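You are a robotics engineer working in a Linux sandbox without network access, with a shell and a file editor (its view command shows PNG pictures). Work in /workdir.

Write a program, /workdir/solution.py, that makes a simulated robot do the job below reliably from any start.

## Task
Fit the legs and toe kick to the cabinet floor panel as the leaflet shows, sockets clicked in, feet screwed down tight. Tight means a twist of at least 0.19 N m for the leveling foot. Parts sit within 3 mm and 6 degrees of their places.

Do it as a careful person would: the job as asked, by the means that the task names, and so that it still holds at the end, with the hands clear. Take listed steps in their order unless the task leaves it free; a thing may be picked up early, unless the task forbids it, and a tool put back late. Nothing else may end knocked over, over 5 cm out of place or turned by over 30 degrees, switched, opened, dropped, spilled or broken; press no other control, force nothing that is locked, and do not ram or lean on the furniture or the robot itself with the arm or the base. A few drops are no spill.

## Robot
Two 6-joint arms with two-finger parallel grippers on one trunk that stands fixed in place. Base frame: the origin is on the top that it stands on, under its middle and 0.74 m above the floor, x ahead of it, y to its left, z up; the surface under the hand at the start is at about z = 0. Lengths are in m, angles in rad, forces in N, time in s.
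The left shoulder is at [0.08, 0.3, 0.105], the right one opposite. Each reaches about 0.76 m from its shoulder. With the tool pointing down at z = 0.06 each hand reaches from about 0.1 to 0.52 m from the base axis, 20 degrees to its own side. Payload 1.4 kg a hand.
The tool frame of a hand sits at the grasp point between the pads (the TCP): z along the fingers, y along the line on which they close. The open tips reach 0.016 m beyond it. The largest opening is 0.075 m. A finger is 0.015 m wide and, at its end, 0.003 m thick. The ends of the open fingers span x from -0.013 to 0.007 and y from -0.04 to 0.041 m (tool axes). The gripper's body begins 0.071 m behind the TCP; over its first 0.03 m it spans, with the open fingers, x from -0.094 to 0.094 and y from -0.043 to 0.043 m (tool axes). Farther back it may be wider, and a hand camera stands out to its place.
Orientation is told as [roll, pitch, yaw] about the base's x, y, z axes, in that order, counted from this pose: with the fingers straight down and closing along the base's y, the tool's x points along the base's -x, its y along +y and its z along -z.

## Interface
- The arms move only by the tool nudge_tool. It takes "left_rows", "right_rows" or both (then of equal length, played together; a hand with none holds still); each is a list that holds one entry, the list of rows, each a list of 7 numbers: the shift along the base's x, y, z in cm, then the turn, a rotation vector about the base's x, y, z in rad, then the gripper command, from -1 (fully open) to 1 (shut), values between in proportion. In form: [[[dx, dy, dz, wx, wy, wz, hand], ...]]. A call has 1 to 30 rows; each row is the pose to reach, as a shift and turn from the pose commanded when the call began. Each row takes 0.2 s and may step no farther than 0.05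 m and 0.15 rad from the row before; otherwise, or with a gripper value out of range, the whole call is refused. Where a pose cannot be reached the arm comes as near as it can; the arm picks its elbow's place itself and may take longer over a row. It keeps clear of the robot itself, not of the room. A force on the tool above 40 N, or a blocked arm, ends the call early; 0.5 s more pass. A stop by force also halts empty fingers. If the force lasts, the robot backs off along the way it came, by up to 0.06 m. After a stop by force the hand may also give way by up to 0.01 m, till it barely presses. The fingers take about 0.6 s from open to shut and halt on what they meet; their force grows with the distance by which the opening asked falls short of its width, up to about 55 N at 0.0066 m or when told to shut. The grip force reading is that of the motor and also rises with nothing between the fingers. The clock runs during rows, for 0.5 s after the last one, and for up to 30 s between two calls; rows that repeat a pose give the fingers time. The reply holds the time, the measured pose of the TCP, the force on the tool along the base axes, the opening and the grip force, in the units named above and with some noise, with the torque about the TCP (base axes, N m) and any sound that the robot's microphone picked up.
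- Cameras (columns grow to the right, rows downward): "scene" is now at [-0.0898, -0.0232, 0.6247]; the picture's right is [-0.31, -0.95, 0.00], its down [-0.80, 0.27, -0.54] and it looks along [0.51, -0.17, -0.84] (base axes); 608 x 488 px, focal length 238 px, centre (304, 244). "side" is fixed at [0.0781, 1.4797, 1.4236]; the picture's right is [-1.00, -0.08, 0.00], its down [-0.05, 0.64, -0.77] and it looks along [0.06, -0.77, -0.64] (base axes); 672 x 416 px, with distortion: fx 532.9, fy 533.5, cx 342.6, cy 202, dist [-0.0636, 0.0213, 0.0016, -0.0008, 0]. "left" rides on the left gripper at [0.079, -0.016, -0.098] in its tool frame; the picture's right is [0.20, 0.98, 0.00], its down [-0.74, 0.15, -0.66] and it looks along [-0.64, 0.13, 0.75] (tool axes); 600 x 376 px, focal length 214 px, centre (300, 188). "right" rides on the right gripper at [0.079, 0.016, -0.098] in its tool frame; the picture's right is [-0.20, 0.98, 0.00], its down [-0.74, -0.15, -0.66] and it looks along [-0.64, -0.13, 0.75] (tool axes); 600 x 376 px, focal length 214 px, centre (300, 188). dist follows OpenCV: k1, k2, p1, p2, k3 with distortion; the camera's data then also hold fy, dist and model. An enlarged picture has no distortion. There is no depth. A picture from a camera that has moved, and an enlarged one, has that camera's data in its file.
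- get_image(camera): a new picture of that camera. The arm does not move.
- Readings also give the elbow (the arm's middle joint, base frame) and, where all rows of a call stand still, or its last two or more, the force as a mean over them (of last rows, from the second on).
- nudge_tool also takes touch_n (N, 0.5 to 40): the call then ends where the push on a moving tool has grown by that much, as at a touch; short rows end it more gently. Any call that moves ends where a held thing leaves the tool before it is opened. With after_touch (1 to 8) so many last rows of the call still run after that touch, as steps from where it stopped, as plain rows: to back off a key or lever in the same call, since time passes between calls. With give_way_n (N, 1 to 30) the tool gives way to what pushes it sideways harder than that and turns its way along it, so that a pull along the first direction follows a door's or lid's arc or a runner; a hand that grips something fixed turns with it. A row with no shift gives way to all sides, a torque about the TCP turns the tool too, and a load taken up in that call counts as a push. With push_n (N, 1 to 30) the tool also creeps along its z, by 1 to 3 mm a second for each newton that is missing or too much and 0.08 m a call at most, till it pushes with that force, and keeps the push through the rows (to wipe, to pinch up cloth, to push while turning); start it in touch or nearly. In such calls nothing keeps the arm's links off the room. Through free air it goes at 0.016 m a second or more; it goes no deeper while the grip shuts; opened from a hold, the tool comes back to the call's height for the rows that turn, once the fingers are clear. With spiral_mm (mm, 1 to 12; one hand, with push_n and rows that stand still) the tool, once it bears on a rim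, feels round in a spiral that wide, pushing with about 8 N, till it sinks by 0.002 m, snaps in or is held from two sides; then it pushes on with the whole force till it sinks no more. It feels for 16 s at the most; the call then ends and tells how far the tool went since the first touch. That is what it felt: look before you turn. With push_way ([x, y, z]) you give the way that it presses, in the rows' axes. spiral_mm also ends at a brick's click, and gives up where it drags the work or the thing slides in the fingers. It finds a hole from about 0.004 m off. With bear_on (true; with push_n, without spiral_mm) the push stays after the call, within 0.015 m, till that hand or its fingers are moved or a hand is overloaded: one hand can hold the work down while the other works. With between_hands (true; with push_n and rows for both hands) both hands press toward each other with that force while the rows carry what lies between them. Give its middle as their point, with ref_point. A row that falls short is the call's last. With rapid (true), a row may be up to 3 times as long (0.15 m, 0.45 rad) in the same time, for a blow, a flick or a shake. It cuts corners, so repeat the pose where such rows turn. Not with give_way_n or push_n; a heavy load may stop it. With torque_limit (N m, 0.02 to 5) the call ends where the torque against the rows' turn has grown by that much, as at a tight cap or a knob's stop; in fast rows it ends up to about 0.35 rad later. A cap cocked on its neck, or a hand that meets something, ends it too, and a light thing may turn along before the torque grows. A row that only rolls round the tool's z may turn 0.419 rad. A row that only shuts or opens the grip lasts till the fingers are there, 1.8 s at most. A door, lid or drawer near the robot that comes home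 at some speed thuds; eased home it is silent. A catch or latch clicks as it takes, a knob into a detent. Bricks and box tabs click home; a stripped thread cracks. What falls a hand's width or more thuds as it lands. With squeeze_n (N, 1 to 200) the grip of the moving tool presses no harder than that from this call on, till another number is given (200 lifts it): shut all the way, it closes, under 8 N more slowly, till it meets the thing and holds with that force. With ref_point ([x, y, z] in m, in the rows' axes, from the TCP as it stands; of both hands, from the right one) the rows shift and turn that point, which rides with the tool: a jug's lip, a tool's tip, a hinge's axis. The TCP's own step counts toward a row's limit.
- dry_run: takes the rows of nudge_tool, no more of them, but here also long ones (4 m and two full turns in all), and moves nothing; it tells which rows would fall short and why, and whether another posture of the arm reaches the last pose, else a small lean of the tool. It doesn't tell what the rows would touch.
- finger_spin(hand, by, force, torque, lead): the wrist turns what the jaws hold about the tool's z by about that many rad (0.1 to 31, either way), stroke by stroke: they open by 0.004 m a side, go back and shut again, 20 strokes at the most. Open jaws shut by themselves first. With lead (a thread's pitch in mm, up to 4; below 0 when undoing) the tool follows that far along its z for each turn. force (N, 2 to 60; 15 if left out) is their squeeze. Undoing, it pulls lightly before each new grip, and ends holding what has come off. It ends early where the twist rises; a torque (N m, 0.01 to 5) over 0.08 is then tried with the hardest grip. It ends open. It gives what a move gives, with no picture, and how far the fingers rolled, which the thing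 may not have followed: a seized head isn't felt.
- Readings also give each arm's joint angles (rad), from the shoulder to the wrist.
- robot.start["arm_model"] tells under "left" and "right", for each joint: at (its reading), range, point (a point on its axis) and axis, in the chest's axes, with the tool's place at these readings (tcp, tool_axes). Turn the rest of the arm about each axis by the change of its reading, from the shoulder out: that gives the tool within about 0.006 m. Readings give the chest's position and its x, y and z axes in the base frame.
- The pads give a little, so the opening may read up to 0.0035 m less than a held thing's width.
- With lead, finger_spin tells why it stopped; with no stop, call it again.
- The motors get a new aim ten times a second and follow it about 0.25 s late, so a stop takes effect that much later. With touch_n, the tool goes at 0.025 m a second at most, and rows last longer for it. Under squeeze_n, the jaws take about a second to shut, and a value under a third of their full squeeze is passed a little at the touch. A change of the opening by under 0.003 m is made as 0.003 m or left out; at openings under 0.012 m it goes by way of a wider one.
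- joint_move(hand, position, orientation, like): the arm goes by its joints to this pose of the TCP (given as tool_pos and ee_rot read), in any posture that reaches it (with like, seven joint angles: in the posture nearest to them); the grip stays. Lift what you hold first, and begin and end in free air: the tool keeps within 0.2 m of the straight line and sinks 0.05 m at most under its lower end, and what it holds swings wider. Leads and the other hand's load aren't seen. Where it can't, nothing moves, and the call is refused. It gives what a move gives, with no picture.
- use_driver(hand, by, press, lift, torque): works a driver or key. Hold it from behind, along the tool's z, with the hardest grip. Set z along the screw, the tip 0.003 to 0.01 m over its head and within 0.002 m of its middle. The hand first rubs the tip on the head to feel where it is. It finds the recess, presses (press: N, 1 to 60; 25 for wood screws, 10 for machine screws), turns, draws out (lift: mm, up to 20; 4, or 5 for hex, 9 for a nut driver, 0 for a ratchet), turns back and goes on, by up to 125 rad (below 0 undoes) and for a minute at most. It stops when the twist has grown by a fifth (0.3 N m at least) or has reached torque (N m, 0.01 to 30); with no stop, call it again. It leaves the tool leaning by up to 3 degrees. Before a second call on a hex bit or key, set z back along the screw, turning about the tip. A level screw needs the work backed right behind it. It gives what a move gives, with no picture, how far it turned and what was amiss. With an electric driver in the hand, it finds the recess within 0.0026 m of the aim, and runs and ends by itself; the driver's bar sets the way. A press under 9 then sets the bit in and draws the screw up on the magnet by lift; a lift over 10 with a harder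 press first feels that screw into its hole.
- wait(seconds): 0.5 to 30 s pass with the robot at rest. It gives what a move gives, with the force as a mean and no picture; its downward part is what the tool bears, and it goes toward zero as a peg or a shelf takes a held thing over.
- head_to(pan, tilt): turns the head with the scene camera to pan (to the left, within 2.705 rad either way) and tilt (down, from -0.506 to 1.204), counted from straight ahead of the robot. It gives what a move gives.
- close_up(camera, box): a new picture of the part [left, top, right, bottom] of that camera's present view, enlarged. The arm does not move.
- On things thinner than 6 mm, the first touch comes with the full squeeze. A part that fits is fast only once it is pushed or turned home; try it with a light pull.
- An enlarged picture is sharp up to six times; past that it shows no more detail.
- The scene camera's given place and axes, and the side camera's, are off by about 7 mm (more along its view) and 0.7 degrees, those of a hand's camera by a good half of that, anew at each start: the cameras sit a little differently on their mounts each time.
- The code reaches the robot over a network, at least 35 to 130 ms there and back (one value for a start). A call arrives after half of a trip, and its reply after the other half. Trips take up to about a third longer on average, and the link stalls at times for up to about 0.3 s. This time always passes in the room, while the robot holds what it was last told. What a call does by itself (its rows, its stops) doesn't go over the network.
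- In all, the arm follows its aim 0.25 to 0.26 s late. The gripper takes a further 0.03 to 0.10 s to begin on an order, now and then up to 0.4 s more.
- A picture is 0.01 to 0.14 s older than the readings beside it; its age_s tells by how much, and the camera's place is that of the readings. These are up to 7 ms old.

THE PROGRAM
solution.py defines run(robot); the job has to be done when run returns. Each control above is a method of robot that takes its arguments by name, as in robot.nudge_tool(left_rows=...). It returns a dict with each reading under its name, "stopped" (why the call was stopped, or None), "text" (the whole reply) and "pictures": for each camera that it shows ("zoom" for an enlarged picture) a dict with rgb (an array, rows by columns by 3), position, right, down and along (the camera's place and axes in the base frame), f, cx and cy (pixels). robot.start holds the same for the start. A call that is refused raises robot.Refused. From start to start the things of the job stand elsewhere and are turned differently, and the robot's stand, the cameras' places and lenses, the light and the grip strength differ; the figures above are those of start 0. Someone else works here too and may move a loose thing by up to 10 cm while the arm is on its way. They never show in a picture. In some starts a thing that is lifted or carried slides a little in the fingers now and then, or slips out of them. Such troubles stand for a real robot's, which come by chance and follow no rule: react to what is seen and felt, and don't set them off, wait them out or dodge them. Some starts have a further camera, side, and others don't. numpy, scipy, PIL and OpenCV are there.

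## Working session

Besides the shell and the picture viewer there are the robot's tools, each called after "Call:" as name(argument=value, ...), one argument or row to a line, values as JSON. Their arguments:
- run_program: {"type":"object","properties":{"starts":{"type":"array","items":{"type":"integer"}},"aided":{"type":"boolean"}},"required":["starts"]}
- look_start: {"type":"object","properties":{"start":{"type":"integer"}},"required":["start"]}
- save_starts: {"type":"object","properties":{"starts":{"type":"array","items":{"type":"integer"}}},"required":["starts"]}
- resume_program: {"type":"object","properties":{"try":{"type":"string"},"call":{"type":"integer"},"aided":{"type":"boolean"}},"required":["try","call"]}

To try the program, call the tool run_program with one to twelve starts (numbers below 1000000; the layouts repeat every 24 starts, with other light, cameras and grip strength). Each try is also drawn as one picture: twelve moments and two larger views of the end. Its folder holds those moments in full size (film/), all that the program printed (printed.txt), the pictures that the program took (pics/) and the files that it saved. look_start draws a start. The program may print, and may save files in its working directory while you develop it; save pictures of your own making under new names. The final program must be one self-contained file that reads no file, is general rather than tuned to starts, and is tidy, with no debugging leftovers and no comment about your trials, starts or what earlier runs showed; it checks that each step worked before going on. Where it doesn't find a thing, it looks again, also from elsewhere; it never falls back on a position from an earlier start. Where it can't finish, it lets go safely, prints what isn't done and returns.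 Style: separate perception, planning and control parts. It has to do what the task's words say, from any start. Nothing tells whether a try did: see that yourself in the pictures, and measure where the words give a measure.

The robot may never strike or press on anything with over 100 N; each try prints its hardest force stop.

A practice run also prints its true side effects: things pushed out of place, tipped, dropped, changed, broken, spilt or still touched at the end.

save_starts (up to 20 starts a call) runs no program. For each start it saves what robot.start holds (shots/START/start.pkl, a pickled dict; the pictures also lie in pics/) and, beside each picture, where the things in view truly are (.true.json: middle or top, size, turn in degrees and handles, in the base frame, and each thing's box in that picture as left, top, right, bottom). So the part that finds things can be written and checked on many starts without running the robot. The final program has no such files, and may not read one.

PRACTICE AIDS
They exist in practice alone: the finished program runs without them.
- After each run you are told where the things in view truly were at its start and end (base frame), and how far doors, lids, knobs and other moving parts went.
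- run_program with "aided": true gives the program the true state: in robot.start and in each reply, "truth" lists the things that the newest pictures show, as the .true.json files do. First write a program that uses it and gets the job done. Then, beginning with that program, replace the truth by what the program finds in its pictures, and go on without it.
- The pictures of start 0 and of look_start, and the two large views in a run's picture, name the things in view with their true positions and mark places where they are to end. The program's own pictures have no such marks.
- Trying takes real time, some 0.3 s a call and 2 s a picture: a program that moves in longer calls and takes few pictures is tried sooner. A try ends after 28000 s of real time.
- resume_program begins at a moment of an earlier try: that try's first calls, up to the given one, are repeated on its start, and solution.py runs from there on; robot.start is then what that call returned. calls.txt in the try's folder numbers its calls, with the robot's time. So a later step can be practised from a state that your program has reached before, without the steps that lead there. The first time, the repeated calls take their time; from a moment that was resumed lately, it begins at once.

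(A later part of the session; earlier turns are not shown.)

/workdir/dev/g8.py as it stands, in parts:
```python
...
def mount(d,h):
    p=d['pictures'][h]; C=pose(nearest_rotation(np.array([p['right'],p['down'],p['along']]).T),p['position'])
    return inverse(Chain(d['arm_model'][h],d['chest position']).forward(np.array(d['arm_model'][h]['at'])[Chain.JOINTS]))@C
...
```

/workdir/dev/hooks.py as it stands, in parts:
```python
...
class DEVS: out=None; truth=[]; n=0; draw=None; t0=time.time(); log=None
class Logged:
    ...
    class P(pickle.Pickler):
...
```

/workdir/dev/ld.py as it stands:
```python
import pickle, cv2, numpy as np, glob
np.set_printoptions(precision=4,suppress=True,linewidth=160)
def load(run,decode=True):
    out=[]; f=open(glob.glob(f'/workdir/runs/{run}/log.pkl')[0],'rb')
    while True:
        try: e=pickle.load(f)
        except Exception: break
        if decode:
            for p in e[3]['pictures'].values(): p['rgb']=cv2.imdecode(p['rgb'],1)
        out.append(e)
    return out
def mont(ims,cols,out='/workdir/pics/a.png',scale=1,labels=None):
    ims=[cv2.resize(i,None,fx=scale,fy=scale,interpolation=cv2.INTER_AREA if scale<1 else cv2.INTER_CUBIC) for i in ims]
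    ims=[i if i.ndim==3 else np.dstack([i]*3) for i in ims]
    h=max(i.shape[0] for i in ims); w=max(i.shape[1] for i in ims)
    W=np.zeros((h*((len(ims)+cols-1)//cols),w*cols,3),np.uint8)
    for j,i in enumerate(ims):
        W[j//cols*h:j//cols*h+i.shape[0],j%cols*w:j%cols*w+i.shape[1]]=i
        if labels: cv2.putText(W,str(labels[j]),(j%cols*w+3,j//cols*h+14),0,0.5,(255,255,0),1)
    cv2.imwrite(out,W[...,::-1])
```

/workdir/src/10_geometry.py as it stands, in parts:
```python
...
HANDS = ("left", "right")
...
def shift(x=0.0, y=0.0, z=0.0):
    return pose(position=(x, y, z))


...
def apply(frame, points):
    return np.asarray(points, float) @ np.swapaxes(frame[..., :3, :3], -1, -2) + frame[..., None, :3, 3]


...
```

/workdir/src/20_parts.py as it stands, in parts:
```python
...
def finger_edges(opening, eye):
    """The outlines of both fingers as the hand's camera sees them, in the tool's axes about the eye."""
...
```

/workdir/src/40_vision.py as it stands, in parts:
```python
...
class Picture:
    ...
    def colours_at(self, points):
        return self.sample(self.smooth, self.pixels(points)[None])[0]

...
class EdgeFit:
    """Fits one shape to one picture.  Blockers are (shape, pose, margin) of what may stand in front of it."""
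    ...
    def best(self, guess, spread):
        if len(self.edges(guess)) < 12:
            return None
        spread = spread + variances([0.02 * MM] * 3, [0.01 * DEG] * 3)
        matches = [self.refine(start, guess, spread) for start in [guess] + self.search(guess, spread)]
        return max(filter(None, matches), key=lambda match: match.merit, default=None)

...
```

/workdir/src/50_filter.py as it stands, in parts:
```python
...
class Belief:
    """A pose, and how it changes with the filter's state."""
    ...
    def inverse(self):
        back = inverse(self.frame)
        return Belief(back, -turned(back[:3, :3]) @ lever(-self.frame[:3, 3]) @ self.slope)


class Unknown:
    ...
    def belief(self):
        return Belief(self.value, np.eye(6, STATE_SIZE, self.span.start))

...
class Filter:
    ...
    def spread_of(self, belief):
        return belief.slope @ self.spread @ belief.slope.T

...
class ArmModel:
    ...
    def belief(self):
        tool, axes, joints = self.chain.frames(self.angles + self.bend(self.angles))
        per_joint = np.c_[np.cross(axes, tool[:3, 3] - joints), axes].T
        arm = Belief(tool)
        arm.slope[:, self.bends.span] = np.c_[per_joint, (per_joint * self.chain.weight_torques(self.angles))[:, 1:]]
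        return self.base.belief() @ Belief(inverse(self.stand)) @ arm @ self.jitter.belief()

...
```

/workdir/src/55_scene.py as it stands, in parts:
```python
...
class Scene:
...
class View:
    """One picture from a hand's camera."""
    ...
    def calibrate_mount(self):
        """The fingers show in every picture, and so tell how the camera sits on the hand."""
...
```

View /workdir/pics/a.png

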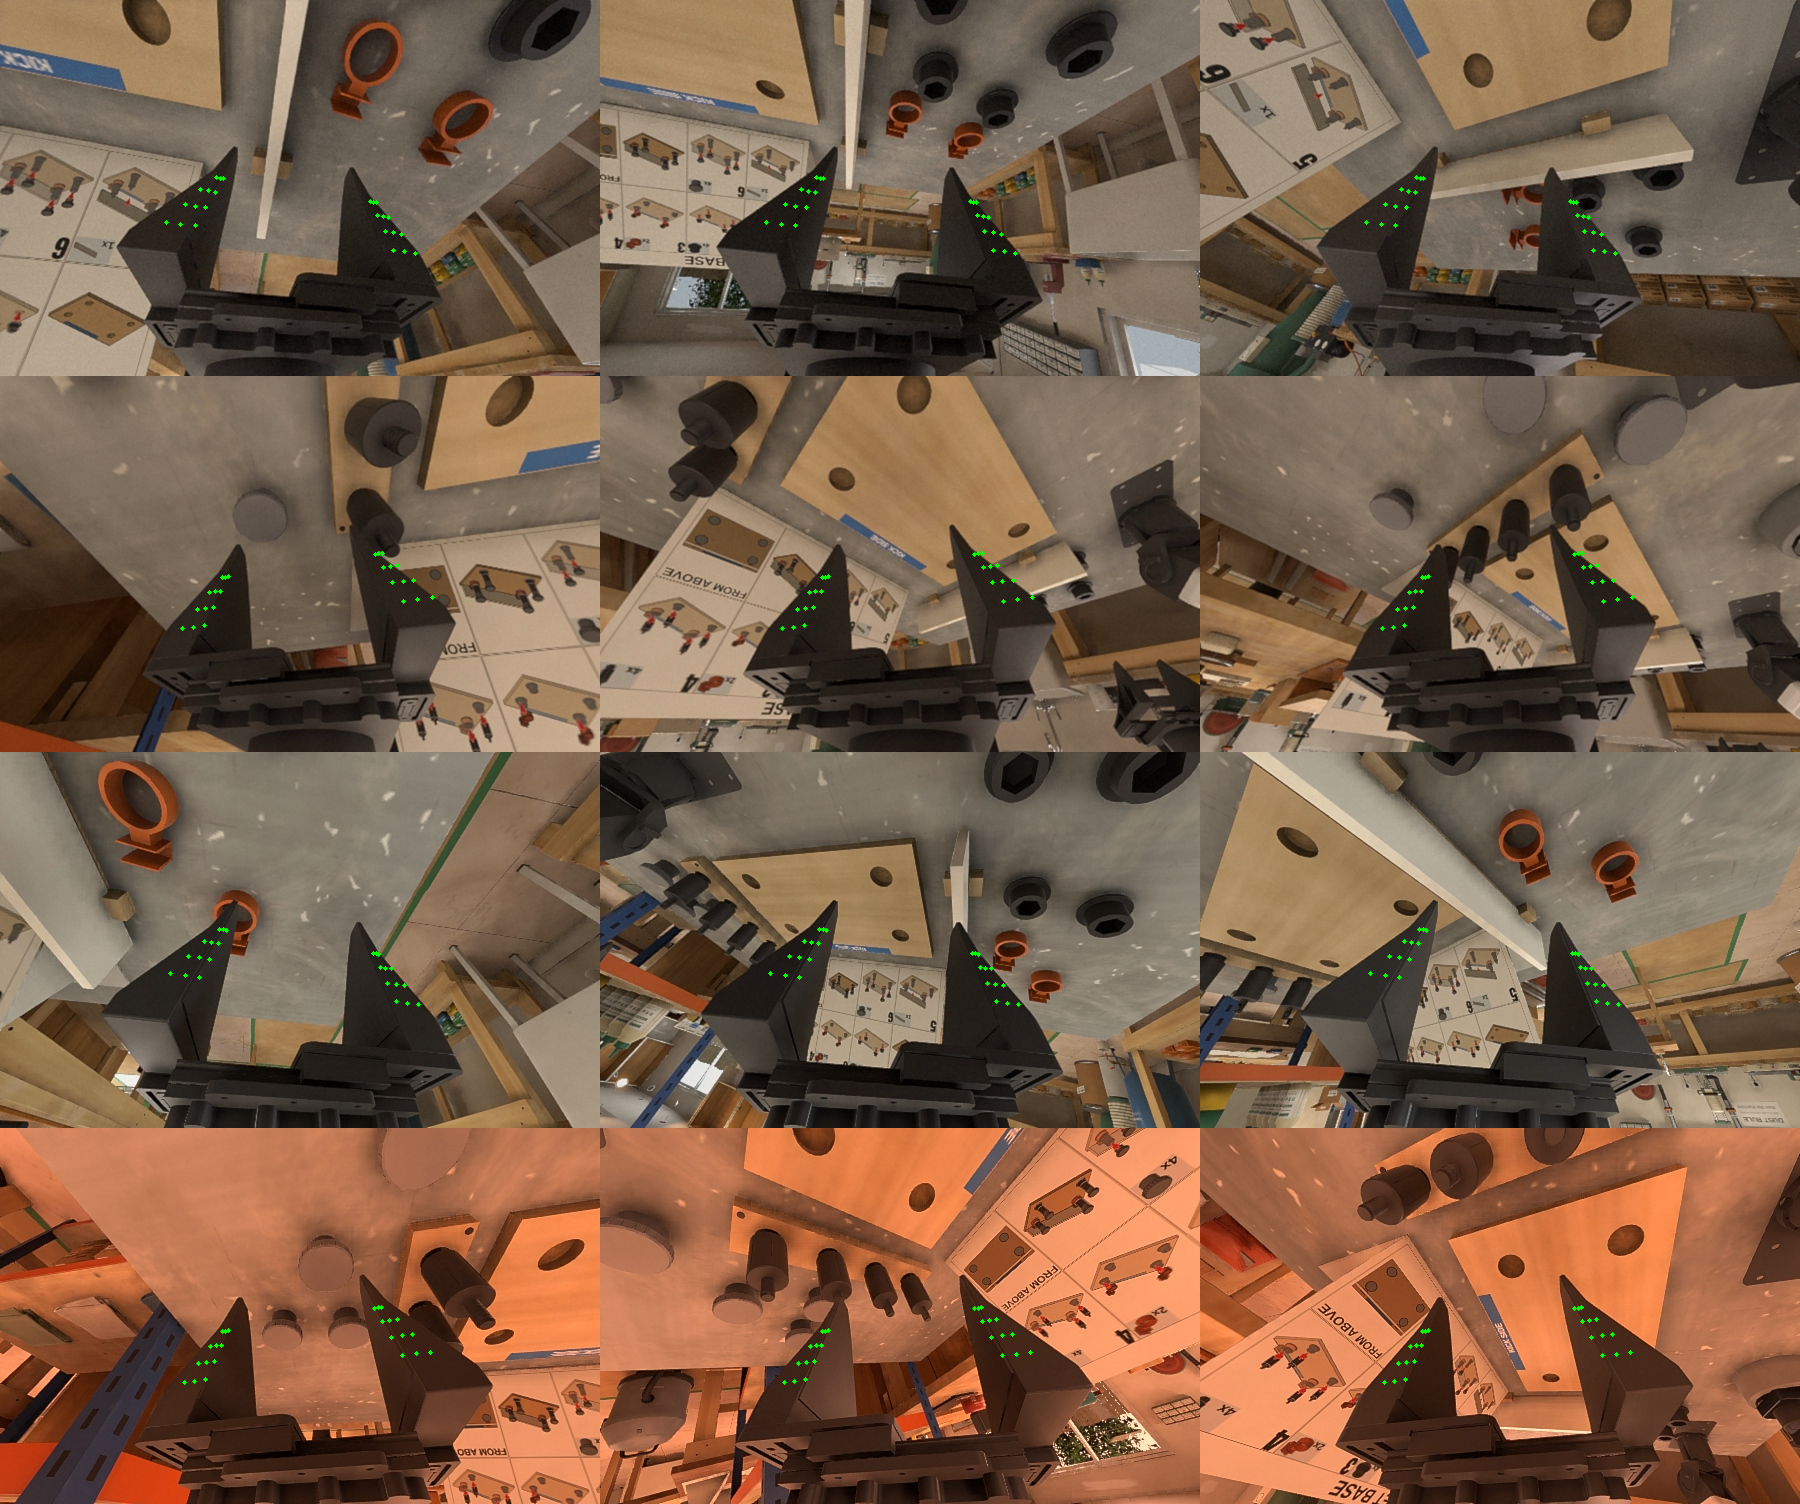

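Call:
save_starts(
  starts=[1000,1001,1002,1003,1004,1005,1006,1007,1008,1009,1010,1011,1012,1013,1014,1015,1016,1017,1018,1019],
)

```text
shots/1000: start.pkl, pics/000_scene.true.json, pics/000_right.true.json, pics/000_left.true.json
shots/1001: start.pkl, pics/000_scene.true.json, pics/000_right.true.json, pics/000_left.true.json
shots/1002: start.pkl, pics/000_scene.true.json, pics/000_right.true.json, pics/000_left.true.json
shots/1003: start.pkl, pics/000_scene.true.json, pics/000_right.true.json, pics/000_left.true.json, pics/000_side.true.json
shots/1004: start.pkl, pics/000_scene.true.json, pics/000_right.true.json, pics/000_left.true.json
shots/1005: start.pkl, pics/000_scene.true.json, pics/000_right.true.json, pics/000_left.true.json, pics/000_side.true.json
shots/1006: start.pkl, pics/000_scene.true.json, pics/000_right.true.json, pics/000_left.true.json, pics/000_side.true.json
shots/1007: start.pkl, pics/000_scene.true.json, pics/000_right.true.json, pics/000_left.true.json
shots/1008: start.pkl, pics/000_scene.true.json, pics/000_right.true.json, pics/000_left.true.json, pics/000_side.true.json
shots/1009: start.pkl, pics/000_scene.true.json, pics/000_right.true.json, pics/000_left.true.json, pics/000_side.true.json
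shots/1010: start.pkl, pics/000_scene.true.json, pics/000_right.true.json, pics/000_left.true.json, pics/000_side.true.json
shots/1011: start.pkl, pics/000_scene.true.json, pics/000_right.true.json, pics/000_left.true.json
start 1012: the simulator could not run this start; take another
shots/1013: start.pkl, pics/000_scene.true.json, pics/000_right.true.json, pics/000_left.true.json, pics/000_side.true.json
shots/1014: start.pkl, pics/000_scene.true.json, pics/000_right.true.json, pics/000_left.true.json, pics/000_side.true.json
shots/1015: start.pkl, pics/000_scene.true.json, pics/000_right.true.json, pics/000_left.true.json, pics/000_side.true.json
shots/1016: start.pkl, pics/000_scene.true.json, pics/000_right.true.json, pics/000_left.true.json, pics/000_side.true.json
shots/1017: start.pkl, pics/000_scene.true.json, pics/000_right.true.json, pics/000_left.true.json, pics/000_side.true.json
shots/1018: start.pkl, pics/000_scene.true.json, pics/000_right.true.json, pics/000_left.true.json, pics/000_side.true.json
shots/1019: start.pkl, pics/000_scene.true.json, pics/000_right.true.json, pics/000_left.true.json, pics/000_side.true.json
```

Call:
save_starts(
  starts=[1020,1021,1022,1023,1024,1025,1026,1027,1028,1029,1030,1031,1032,1033,1034,1035,1036,1037,1038,1039],
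)

```text
shots/1020: start.pkl, pics/000_scene.true.json, pics/000_right.true.json, pics/000_left.true.json, pics/000_side.true.json
shots/1021: start.pkl, pics/000_scene.true.json, pics/000_right.true.json, pics/000_left.true.json
shots/1022: start.pkl, pics/000_scene.true.json, pics/000_right.true.json, pics/000_left.true.json, pics/000_side.true.json
shots/1023: start.pkl, pics/000_scene.true.json, pics/000_right.true.json, pics/000_left.true.json
shots/1024: start.pkl, pics/000_scene.true.json, pics/000_right.true.json, pics/000_left.true.json, pics/000_side.true.json
shots/1025: start.pkl, pics/000_scene.true.json, pics/000_right.true.json, pics/000_left.true.json
shots/1026: start.pkl, pics/000_scene.true.json, pics/000_right.true.json, pics/000_left.true.json
shots/1027: start.pkl, pics/000_scene.true.json, pics/000_right.true.json, pics/000_left.true.json
shots/1028: start.pkl, pics/000_scene.true.json, pics/000_right.true.json, pics/000_left.true.json, pics/000_side.true.json
shots/1029: start.pkl, pics/000_scene.true.json, pics/000_right.true.json, pics/000_left.true.json, pics/000_side.true.json
shots/1030: start.pkl, pics/000_scene.true.json, pics/000_right.true.json, pics/000_left.true.json, pics/000_side.true.json
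start 1031: the simulator could not run this start; take another
shots/1032: start.pkl, pics/000_scene.true.json, pics/000_right.true.json, pics/000_left.true.json, pics/000_side.true.json
shots/1033: start.pkl, pics/000_scene.true.json, pics/000_right.true.json, pics/000_left.true.json, pics/000_side.true.json
shots/1034: start.pkl, pics/000_scene.true.json, pics/000_right.true.json, pics/000_left.true.json, pics/000_side.true.json
shots/1035: start.pkl, pics/000_scene.true.json, pics/000_right.true.json, pics/000_left.true.json, pics/000_side.true.json
shots/1036: start.pkl, pics/000_scene.true.json, pics/000_right.true.json, pics/000_left.true.json
shots/1037: start.pkl, pics/000_scene.true.json, pics/000_right.true.json, pics/000_left.true.json
shots/1038: start.pkl, pics/000_scene.true.json, pics/000_right.true.json, pics/000_left.true.json, pics/000_side.true.json
shots/1039: start.pkl, pics/000_scene.true.json, pics/000_right.true.json, pics/000_left.true.json
```

Call:
save_starts(
  starts=[1040,1041,1042,1043,1044,1045,1046,1047,1048,1049,1050,1051,1052,1053,1054,1055,1056,1057,1058,1059],
)

```text
shots/1040: start.pkl, pics/000_scene.true.json, pics/000_right.true.json, pics/000_left.true.json, pics/000_side.true.json
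shots/1041: start.pkl, pics/000_scene.true.json, pics/000_right.true.json, pics/000_left.true.json
shots/1042: start.pkl, pics/000_scene.true.json, pics/000_right.true.json, pics/000_left.true.json, pics/000_side.true.json
shots/1043: start.pkl, pics/000_scene.true.json, pics/000_right.true.json, pics/000_left.true.json, pics/000_side.true.json
shots/1044: start.pkl, pics/000_scene.true.json, pics/000_right.true.json, pics/000_left.true.json, pics/000_side.true.json
shots/1045: start.pkl, pics/000_scene.true.json, pics/000_right.true.json, pics/000_left.true.json
shots/1046: start.pkl, pics/000_scene.true.json, pics/000_right.true.json, pics/000_left.true.json, pics/000_side.true.json
shots/1047: start.pkl, pics/000_scene.true.json, pics/000_right.true.json, pics/000_left.true.json
shots/1048: start.pkl, pics/000_scene.true.json, pics/000_right.true.json, pics/000_left.true.json, pics/000_side.true.json
shots/1049: start.pkl, pics/000_scene.true.json, pics/000_right.true.json, pics/000_left.true.json, pics/000_side.true.json
shots/1050: start.pkl, pics/000_scene.true.json, pics/000_right.true.json, pics/000_left.true.json, pics/000_side.true.json
shots/1051: start.pkl, pics/000_scene.true.json, pics/000_right.true.json, pics/000_left.true.json, pics/000_side.true.json
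shots/1052: start.pkl, pics/000_scene.true.json, pics/000_right.true.json, pics/000_left.true.json
shots/1053: start.pkl, pics/000_scene.true.json, pics/000_right.true.json, pics/000_left.true.json, pics/000_side.true.json
shots/1054: start.pkl, pics/000_scene.true.json, pics/000_right.true.json, pics/000_left.true.json, pics/000_side.true.json
shots/1055: start.pkl, pics/000_scene.true.json, pics/000_right.true.json, pics/000_left.true.json, pics/000_side.true.json
shots/1056: start.pkl, pics/000_scene.true.json, pics/000_right.true.json, pics/000_left.true.json, pics/000_side.true.json
shots/1057: start.pkl, pics/000_scene.true.json, pics/000_right.true.json, pics/000_left.true.json, pics/000_side.true.json
shots/1058: start.pkl, pics/000_scene.true.json, pics/000_right.true.json, pics/000_left.true.json, pics/000_side.true.json
shots/1059: start.pkl, pics/000_scene.true.json, pics/000_right.true.json, pics/000_left.true.json, pics/000_side.true.json
```

Call:
save_starts(
  starts=[1060,1061,1062,1063,1064,1065,1066,1067,1068,1069,1070,1071,1072,1073,1074,1075,1076,1077,1078,1079],
)

```text
shots/1060: start.pkl, pics/000_scene.true.json, pics/000_right.true.json, pics/000_left.true.json, pics/000_side.true.json
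shots/1061: start.pkl, pics/000_scene.true.json, pics/000_right.true.json, pics/000_left.true.json
shots/1062: start.pkl, pics/000_scene.true.json, pics/000_right.true.json, pics/000_left.true.json
shots/1063: start.pkl, pics/000_scene.true.json, pics/000_right.true.json, pics/000_left.true.json, pics/000_side.true.json
shots/1064: start.pkl, pics/000_scene.true.json, pics/000_right.true.json, pics/000_left.true.json
shots/1065: start.pkl, pics/000_scene.true.json, pics/000_right.true.json, pics/000_left.true.json, pics/000_side.true.json
shots/1066: start.pkl, pics/000_scene.true.json, pics/000_right.true.json, pics/000_left.true.json, pics/000_side.true.json
shots/1067: start.pkl, pics/000_scene.true.json, pics/000_right.true.json, pics/000_left.true.json, pics/000_side.true.json
shots/1068: start.pkl, pics/000_scene.true.json, pics/000_right.true.json, pics/000_left.true.json
shots/1069: start.pkl, pics/000_scene.true.json, pics/000_right.true.json, pics/000_left.true.json, pics/000_side.true.json
shots/1070: start.pkl, pics/000_scene.true.json, pics/000_right.true.json, pics/000_left.true.json
shots/1071: start.pkl, pics/000_scene.true.json, pics/000_right.true.json, pics/000_left.true.json, pics/000_side.true.json
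shots/1072: start.pkl, pics/000_scene.true.json, pics/000_right.true.json, pics/000_left.true.json
shots/1073: start.pkl, pics/000_scene.true.json, pics/000_right.true.json, pics/000_left.true.json, pics/000_side.true.json
shots/1074: start.pkl, pics/000_scene.true.json, pics/000_right.true.json, pics/000_left.true.json
shots/1075: start.pkl, pics/000_scene.true.json, pics/000_right.true.json, pics/000_left.true.json
shots/1076: start.pkl, pics/000_scene.true.json, pics/000_right.true.json, pics/000_left.true.json, pics/000_side.true.json
shots/1077: start.pkl, pics/000_scene.true.json, pics/000_right.true.json, pics/000_left.true.json, pics/000_side.true.json
shots/1078: start.pkl, pics/000_scene.true.json, pics/000_right.true.json, pics/000_left.true.json
shots/1079: start.pkl, pics/000_scene.true.json, pics/000_right.true.json, pics/000_left.true.json
```

Call:
save_starts(
  starts=[1080,1081,1082,1083,1084,1085,1086,1087,1088,1089,1090,1091,1092,1093,1094,1095,1096,1097,1098,1099],
)

```text
shots/1080: start.pkl, pics/000_scene.true.json, pics/000_right.true.json, pics/000_left.true.json, pics/000_side.true.json
shots/1081: start.pkl, pics/000_scene.true.json, pics/000_right.true.json, pics/000_left.true.json
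shots/1082: start.pkl, pics/000_scene.true.json, pics/000_right.true.json, pics/000_left.true.json
shots/1083: start.pkl, pics/000_scene.true.json, pics/000_right.true.json, pics/000_left.true.json, pics/000_side.true.json
shots/1084: start.pkl, pics/000_scene.true.json, pics/000_right.true.json, pics/000_left.true.json
shots/1085: start.pkl, pics/000_scene.true.json, pics/000_right.true.json, pics/000_left.true.json, pics/000_side.true.json
shots/1086: start.pkl, pics/000_scene.true.json, pics/000_right.true.json, pics/000_left.true.json
shots/1087: start.pkl, pics/000_scene.true.json, pics/000_right.true.json, pics/000_left.true.json, pics/000_side.true.json
shots/1088: start.pkl, pics/000_scene.true.json, pics/000_right.true.json, pics/000_left.true.json, pics/000_side.true.json
shots/1089: start.pkl, pics/000_scene.true.json, pics/000_right.true.json, pics/000_left.true.json
shots/1090: start.pkl, pics/000_scene.true.json, pics/000_right.true.json, pics/000_left.true.json, pics/000_side.true.json
shots/1091: start.pkl, pics/000_scene.true.json, pics/000_right.true.json, pics/000_left.true.json, pics/000_side.true.json
start 1092: the simulator could not run this start; take another
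shots/1093: start.pkl, pics/000_scene.true.json, pics/000_right.true.json, pics/000_left.true.json
shots/1094: start.pkl, pics/000_scene.true.json, pics/000_right.true.json, pics/000_left.true.json, pics/000_side.true.json
shots/1095: start.pkl, pics/000_scene.true.json, pics/000_right.true.json, pics/000_left.true.json
shots/1096: start.pkl, pics/000_scene.true.json, pics/000_right.true.json, pics/000_left.true.json, pics/000_side.true.json
shots/1097: start.pkl, pics/000_scene.true.json, pics/000_right.true.json, pics/000_left.true.json
shots/1098: start.pkl, pics/000_scene.true.json, pics/000_right.true.json, pics/000_left.true.json, pics/000_side.true.json
shots/1099: start.pkl, pics/000_scene.true.json, pics/000_right.true.json, pics/000_left.true.json, pics/000_side.true.json
```

Call:
save_starts(
  starts=[1100,1101,1102,1103,1104,1105,1106,1107,1108,1109,1110,1111,1112,1113,1114,1115,1116,1117,1118,1119],
)

```text
shots/1100: start.pkl, pics/000_scene.true.json, pics/000_right.true.json, pics/000_left.true.json
shots/1101: start.pkl, pics/000_scene.true.json, pics/000_right.true.json, pics/000_left.true.json
shots/1102: start.pkl, pics/000_scene.true.json, pics/000_right.true.json, pics/000_left.true.json, pics/000_side.true.json
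shots/1103: start.pkl, pics/000_scene.true.json, pics/000_right.true.json, pics/000_left.true.json
shots/1104: start.pkl, pics/000_scene.true.json, pics/000_right.true.json, pics/000_left.true.json, pics/000_side.true.json
shots/1105: start.pkl, pics/000_scene.true.json, pics/000_right.true.json, pics/000_left.true.json, pics/000_side.true.json
shots/1106: start.pkl, pics/000_scene.true.json, pics/000_right.true.json, pics/000_left.true.json
shots/1107: start.pkl, pics/000_scene.true.json, pics/000_right.true.json, pics/000_left.true.json
shots/1108: start.pkl, pics/000_scene.true.json, pics/000_right.true.json, pics/000_left.true.json
shots/1109: start.pkl, pics/000_scene.true.json, pics/000_right.true.json, pics/000_left.true.json
shots/1110: start.pkl, pics/000_scene.true.json, pics/000_right.true.json, pics/000_left.true.json
shots/1111: start.pkl, pics/000_scene.true.json, pics/000_right.true.json, pics/000_left.true.json, pics/000_side.true.json
shots/1112: start.pkl, pics/000_scene.true.json, pics/000_right.true.json, pics/000_left.true.json
shots/1113: start.pkl, pics/000_scene.true.json, pics/000_right.true.json, pics/000_left.true.json
shots/1114: start.pkl, pics/000_scene.true.json, pics/000_right.true.json, pics/000_left.true.json
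shots/1115: start.pkl, pics/000_scene.true.json, pics/000_right.true.json, pics/000_left.true.json
shots/1116: start.pkl, pics/000_scene.true.json, pics/000_right.true.json, pics/000_left.true.json, pics/000_side.true.json
shots/1117: start.pkl, pics/000_scene.true.json, pics/000_right.true.json, pics/000_left.true.json, pics/000_side.true.json
shots/1118: start.pkl, pics/000_scene.true.json, pics/000_right.true.json, pics/000_left.true.json, pics/000_side.true.json
shots/1119: start.pkl, pics/000_scene.true.json, pics/000_right.true.json, pics/000_left.true.json, pics/000_side.true.json
```

```bash
cd /workdir/dev; cat > wb.py <<'E'
from ck import *
def finger_points(opening):
    face=[(0.0055,0.003+k*(-0.3*z-0.004),z) for z in np.linspace(-0.02,-0.045,8) for k in (0,0.5,1)]
    inner=[(x,0,z) for z in np.linspace(-0.02,-0.045,8) for x in (0,-0.007,-0.014)]
    face=np.array(face+inner)
    return np.vstack([face*(1,s,1)+s*opening/2*Y for s in(-1,1)])
R=[];ims={}
DEVS.out=open('/tmp/o.txt','w')
for d in sorted(glob.glob('/workdir/shots/*')):
    st=pickle.load(open(d+'/start.pkl','rb')); n=d.split('/')[-1]; sc=Scene(st)
    for h in HANDS:
        v=View(sc,h,st['pictures'][h]); P=v.picture; arm=v.arm
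        eye=arm.read_mount[:3,3]; b=arm.mount.belief().inverse()@Belief(shift(*eye)); m=EdgeFit(P,finger_edges(arm.opening,eye)).best(b.frame,sc.estimate.spread_of(b))
        v.calibrate_mount()
        pts=apply(inverse(arm.mount.value),finger_points(arm.opening)); C=P.colours_at(pts); c=np.median(C/C[:,1:2],axis=0)
        g=P.rgb.astype(np.float32).mean(2); hp=g-cv2.GaussianBlur(g,(0,0),1); hp2=g-cv2.GaussianBlur(g,(0,0),3)
        R.append((n+h[0],c[0],c[2],np.median(C[:,1]),np.median(g),(P.rgb.min(2)>245).mean(),P.noise,np.median(abs(hp)),np.percentile(abs(hp),99.5)/np.percentile(abs(hp2),99.5),m.quality,P.focal,P.size[0],P.size[1]))
        ims[n+h[0]]=P.rgb
A=np.array([r[1:] for r in R]); names=[r[0] for r in R]; show=[]
for j,k in enumerate('rg bg finger median sat noise grain sharp q f w h'.split()):
    o=np.argsort(A[:,j]); print(k,np.percentile(A[:,j],[5,50,95]).round(3),'low',[(names[i],round(A[i,j],3)) for i in o[:5]],'high',[(names[i],round(A[i,j],3)) for i in o[-5:]])
    if k in('rg','bg','median','sharp','q'): show+=[names[i] for i in o[:2]]
    if k in('rg','bg','median','sat','noise','sharp'): show+=[names[i] for i in o[-2:]]
show=list(dict.fromkeys(show)); mont([ims[s] for s in show],5,scale=0.65,labels=show)
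E
python wb.py | sed 's/np.float64//g'
```

```text
rg [1.039 1.101 1.172] low [('3l', (1.003)), ('7l', (1.007)), ('1003r', (1.013)), ('1041l', (1.015)), ('1049l', (1.018))] high [('1096r', (1.224)), ('1089r', (1.228)), ('1040r', (1.25)), ('1113r', (1.257)), ('1011r', (1.26))]
bg [0.819 0.882 0.951] low [('1073r', (0.777)), ('1040r', (0.781)), ('1002r', (0.785)), ('1016r', (0.79)), ('1048r', (0.791))] high [('1098l', (0.966)), ('1104l', (0.967)), ('0l', (0.971)), ('1050l', (0.98)), ('3l', (1.02))]
finger [33.035 43.06  59.074] low [('1055l', (27.101)), ('1043l', (29.483)), ('1l', (30.806)), ('1065r', (31.159)), ('1021l', (31.905))] high [('1041r', (61.467)), ('14r', (62.097)), ('9r', (62.36)), ('1085r', (65.001)), ('1072l', (65.022))]
median [ 86.367 108.833 136.617] low [('1050l', (76.0)), ('1091r', (77.667)), ('1048r', (78.0)), ('1065r', (79.0)), ('1100r', (82.333))] high [('1070l', (146.667)), ('1079l', (146.667)), ('1114l', (149.0)), ('1047l', (152.0)), ('23l', (171.0))]
sat [0.    0.    0.015] low [('0l', (0.0)), ('0r', (0.0)), ('1r', (0.0)), ('10r', (0.0)), ('1000r', (0.0))] high [('15l', (0.044)), ('1015l', (0.045)), ('7l', (0.051)), ('1083l', (0.068)), ('23l', (0.081))]
noise [0.012 0.015 0.021] low [('1103l', (0.01)), ('1066l', (0.011)), ('1085l', (0.011)), ('9r', (0.011)), ('1043r', (0.011))] high [('1007r', (0.022)), ('1057r', (0.023)), ('1033l', (0.023)), ('1099r', (0.023)), ('1055r', (0.024))]
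grain [0.55  0.844 1.395] low [('1043r', (0.458)), ('1056l', (0.477)), ('5l', (0.491)), ('1027r', (0.492)), ('1063r', (0.506))] high [('1081l', (1.481)), ('1090r', (1.492)), ('1033l', (1.5)), ('1045l', (1.523)), ('1015r', (1.557))]
sharp [0.363 0.481 0.695] low [('1043r', (0.308)), ('21r', (0.314)), ('1081r', (0.318)), ('1096l', (0.32)), ('1091r', (0.335))] high [('1071r', (0.716)), ('1116r', (0.716)), ('1052r', (0.723)), ('1017r', (0.725)), ('1041r', (0.757))]
q [0.753 0.821 0.857] low [('1045r', (0.714)), ('1089r', (0.717)), ('3l', (0.725)), ('9r', (0.726)), ('1041r', (0.729))] high [('11l', (0.863)), ('1063l', (0.865)), ('1056l', (0.869)), ('1052l', (0.87)), ('1028l', (0.879))]
f [213.9 213.9 213.9] low [('0l', (213.9)), ('0r', (213.9)), ('1l', (213.9)), ('1r', (213.9)), ('10l', (213.9))] high [('7r', (213.9)), ('8l', (213.9)), ('8r', (213.9)), ('9l', (213.9)), ('9r', (213.9))]
w [600. 600. 600.] low [('0l', (600.0)), ('0r', (600.0)), ('1l', (600.0)), ('1r', (600.0)), ('10l', (600.0))] high [('7r', (600.0)), ('8l', (600.0)), ('8r', (600.0)), ('9l', (600.0)), ('9r', (600.0))]
h [376. 376. 376.] low [('0l', (376.0)), ('0r', (376.0)), ('1l', (376.0)), ('1r', (376.0)), ('10l', (376.0))] high [('7r', (376.0)), ('8l', (376.0)), ('8r', (376.0)), ('9l', (376.0)), ('9r', (376.0))]
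```

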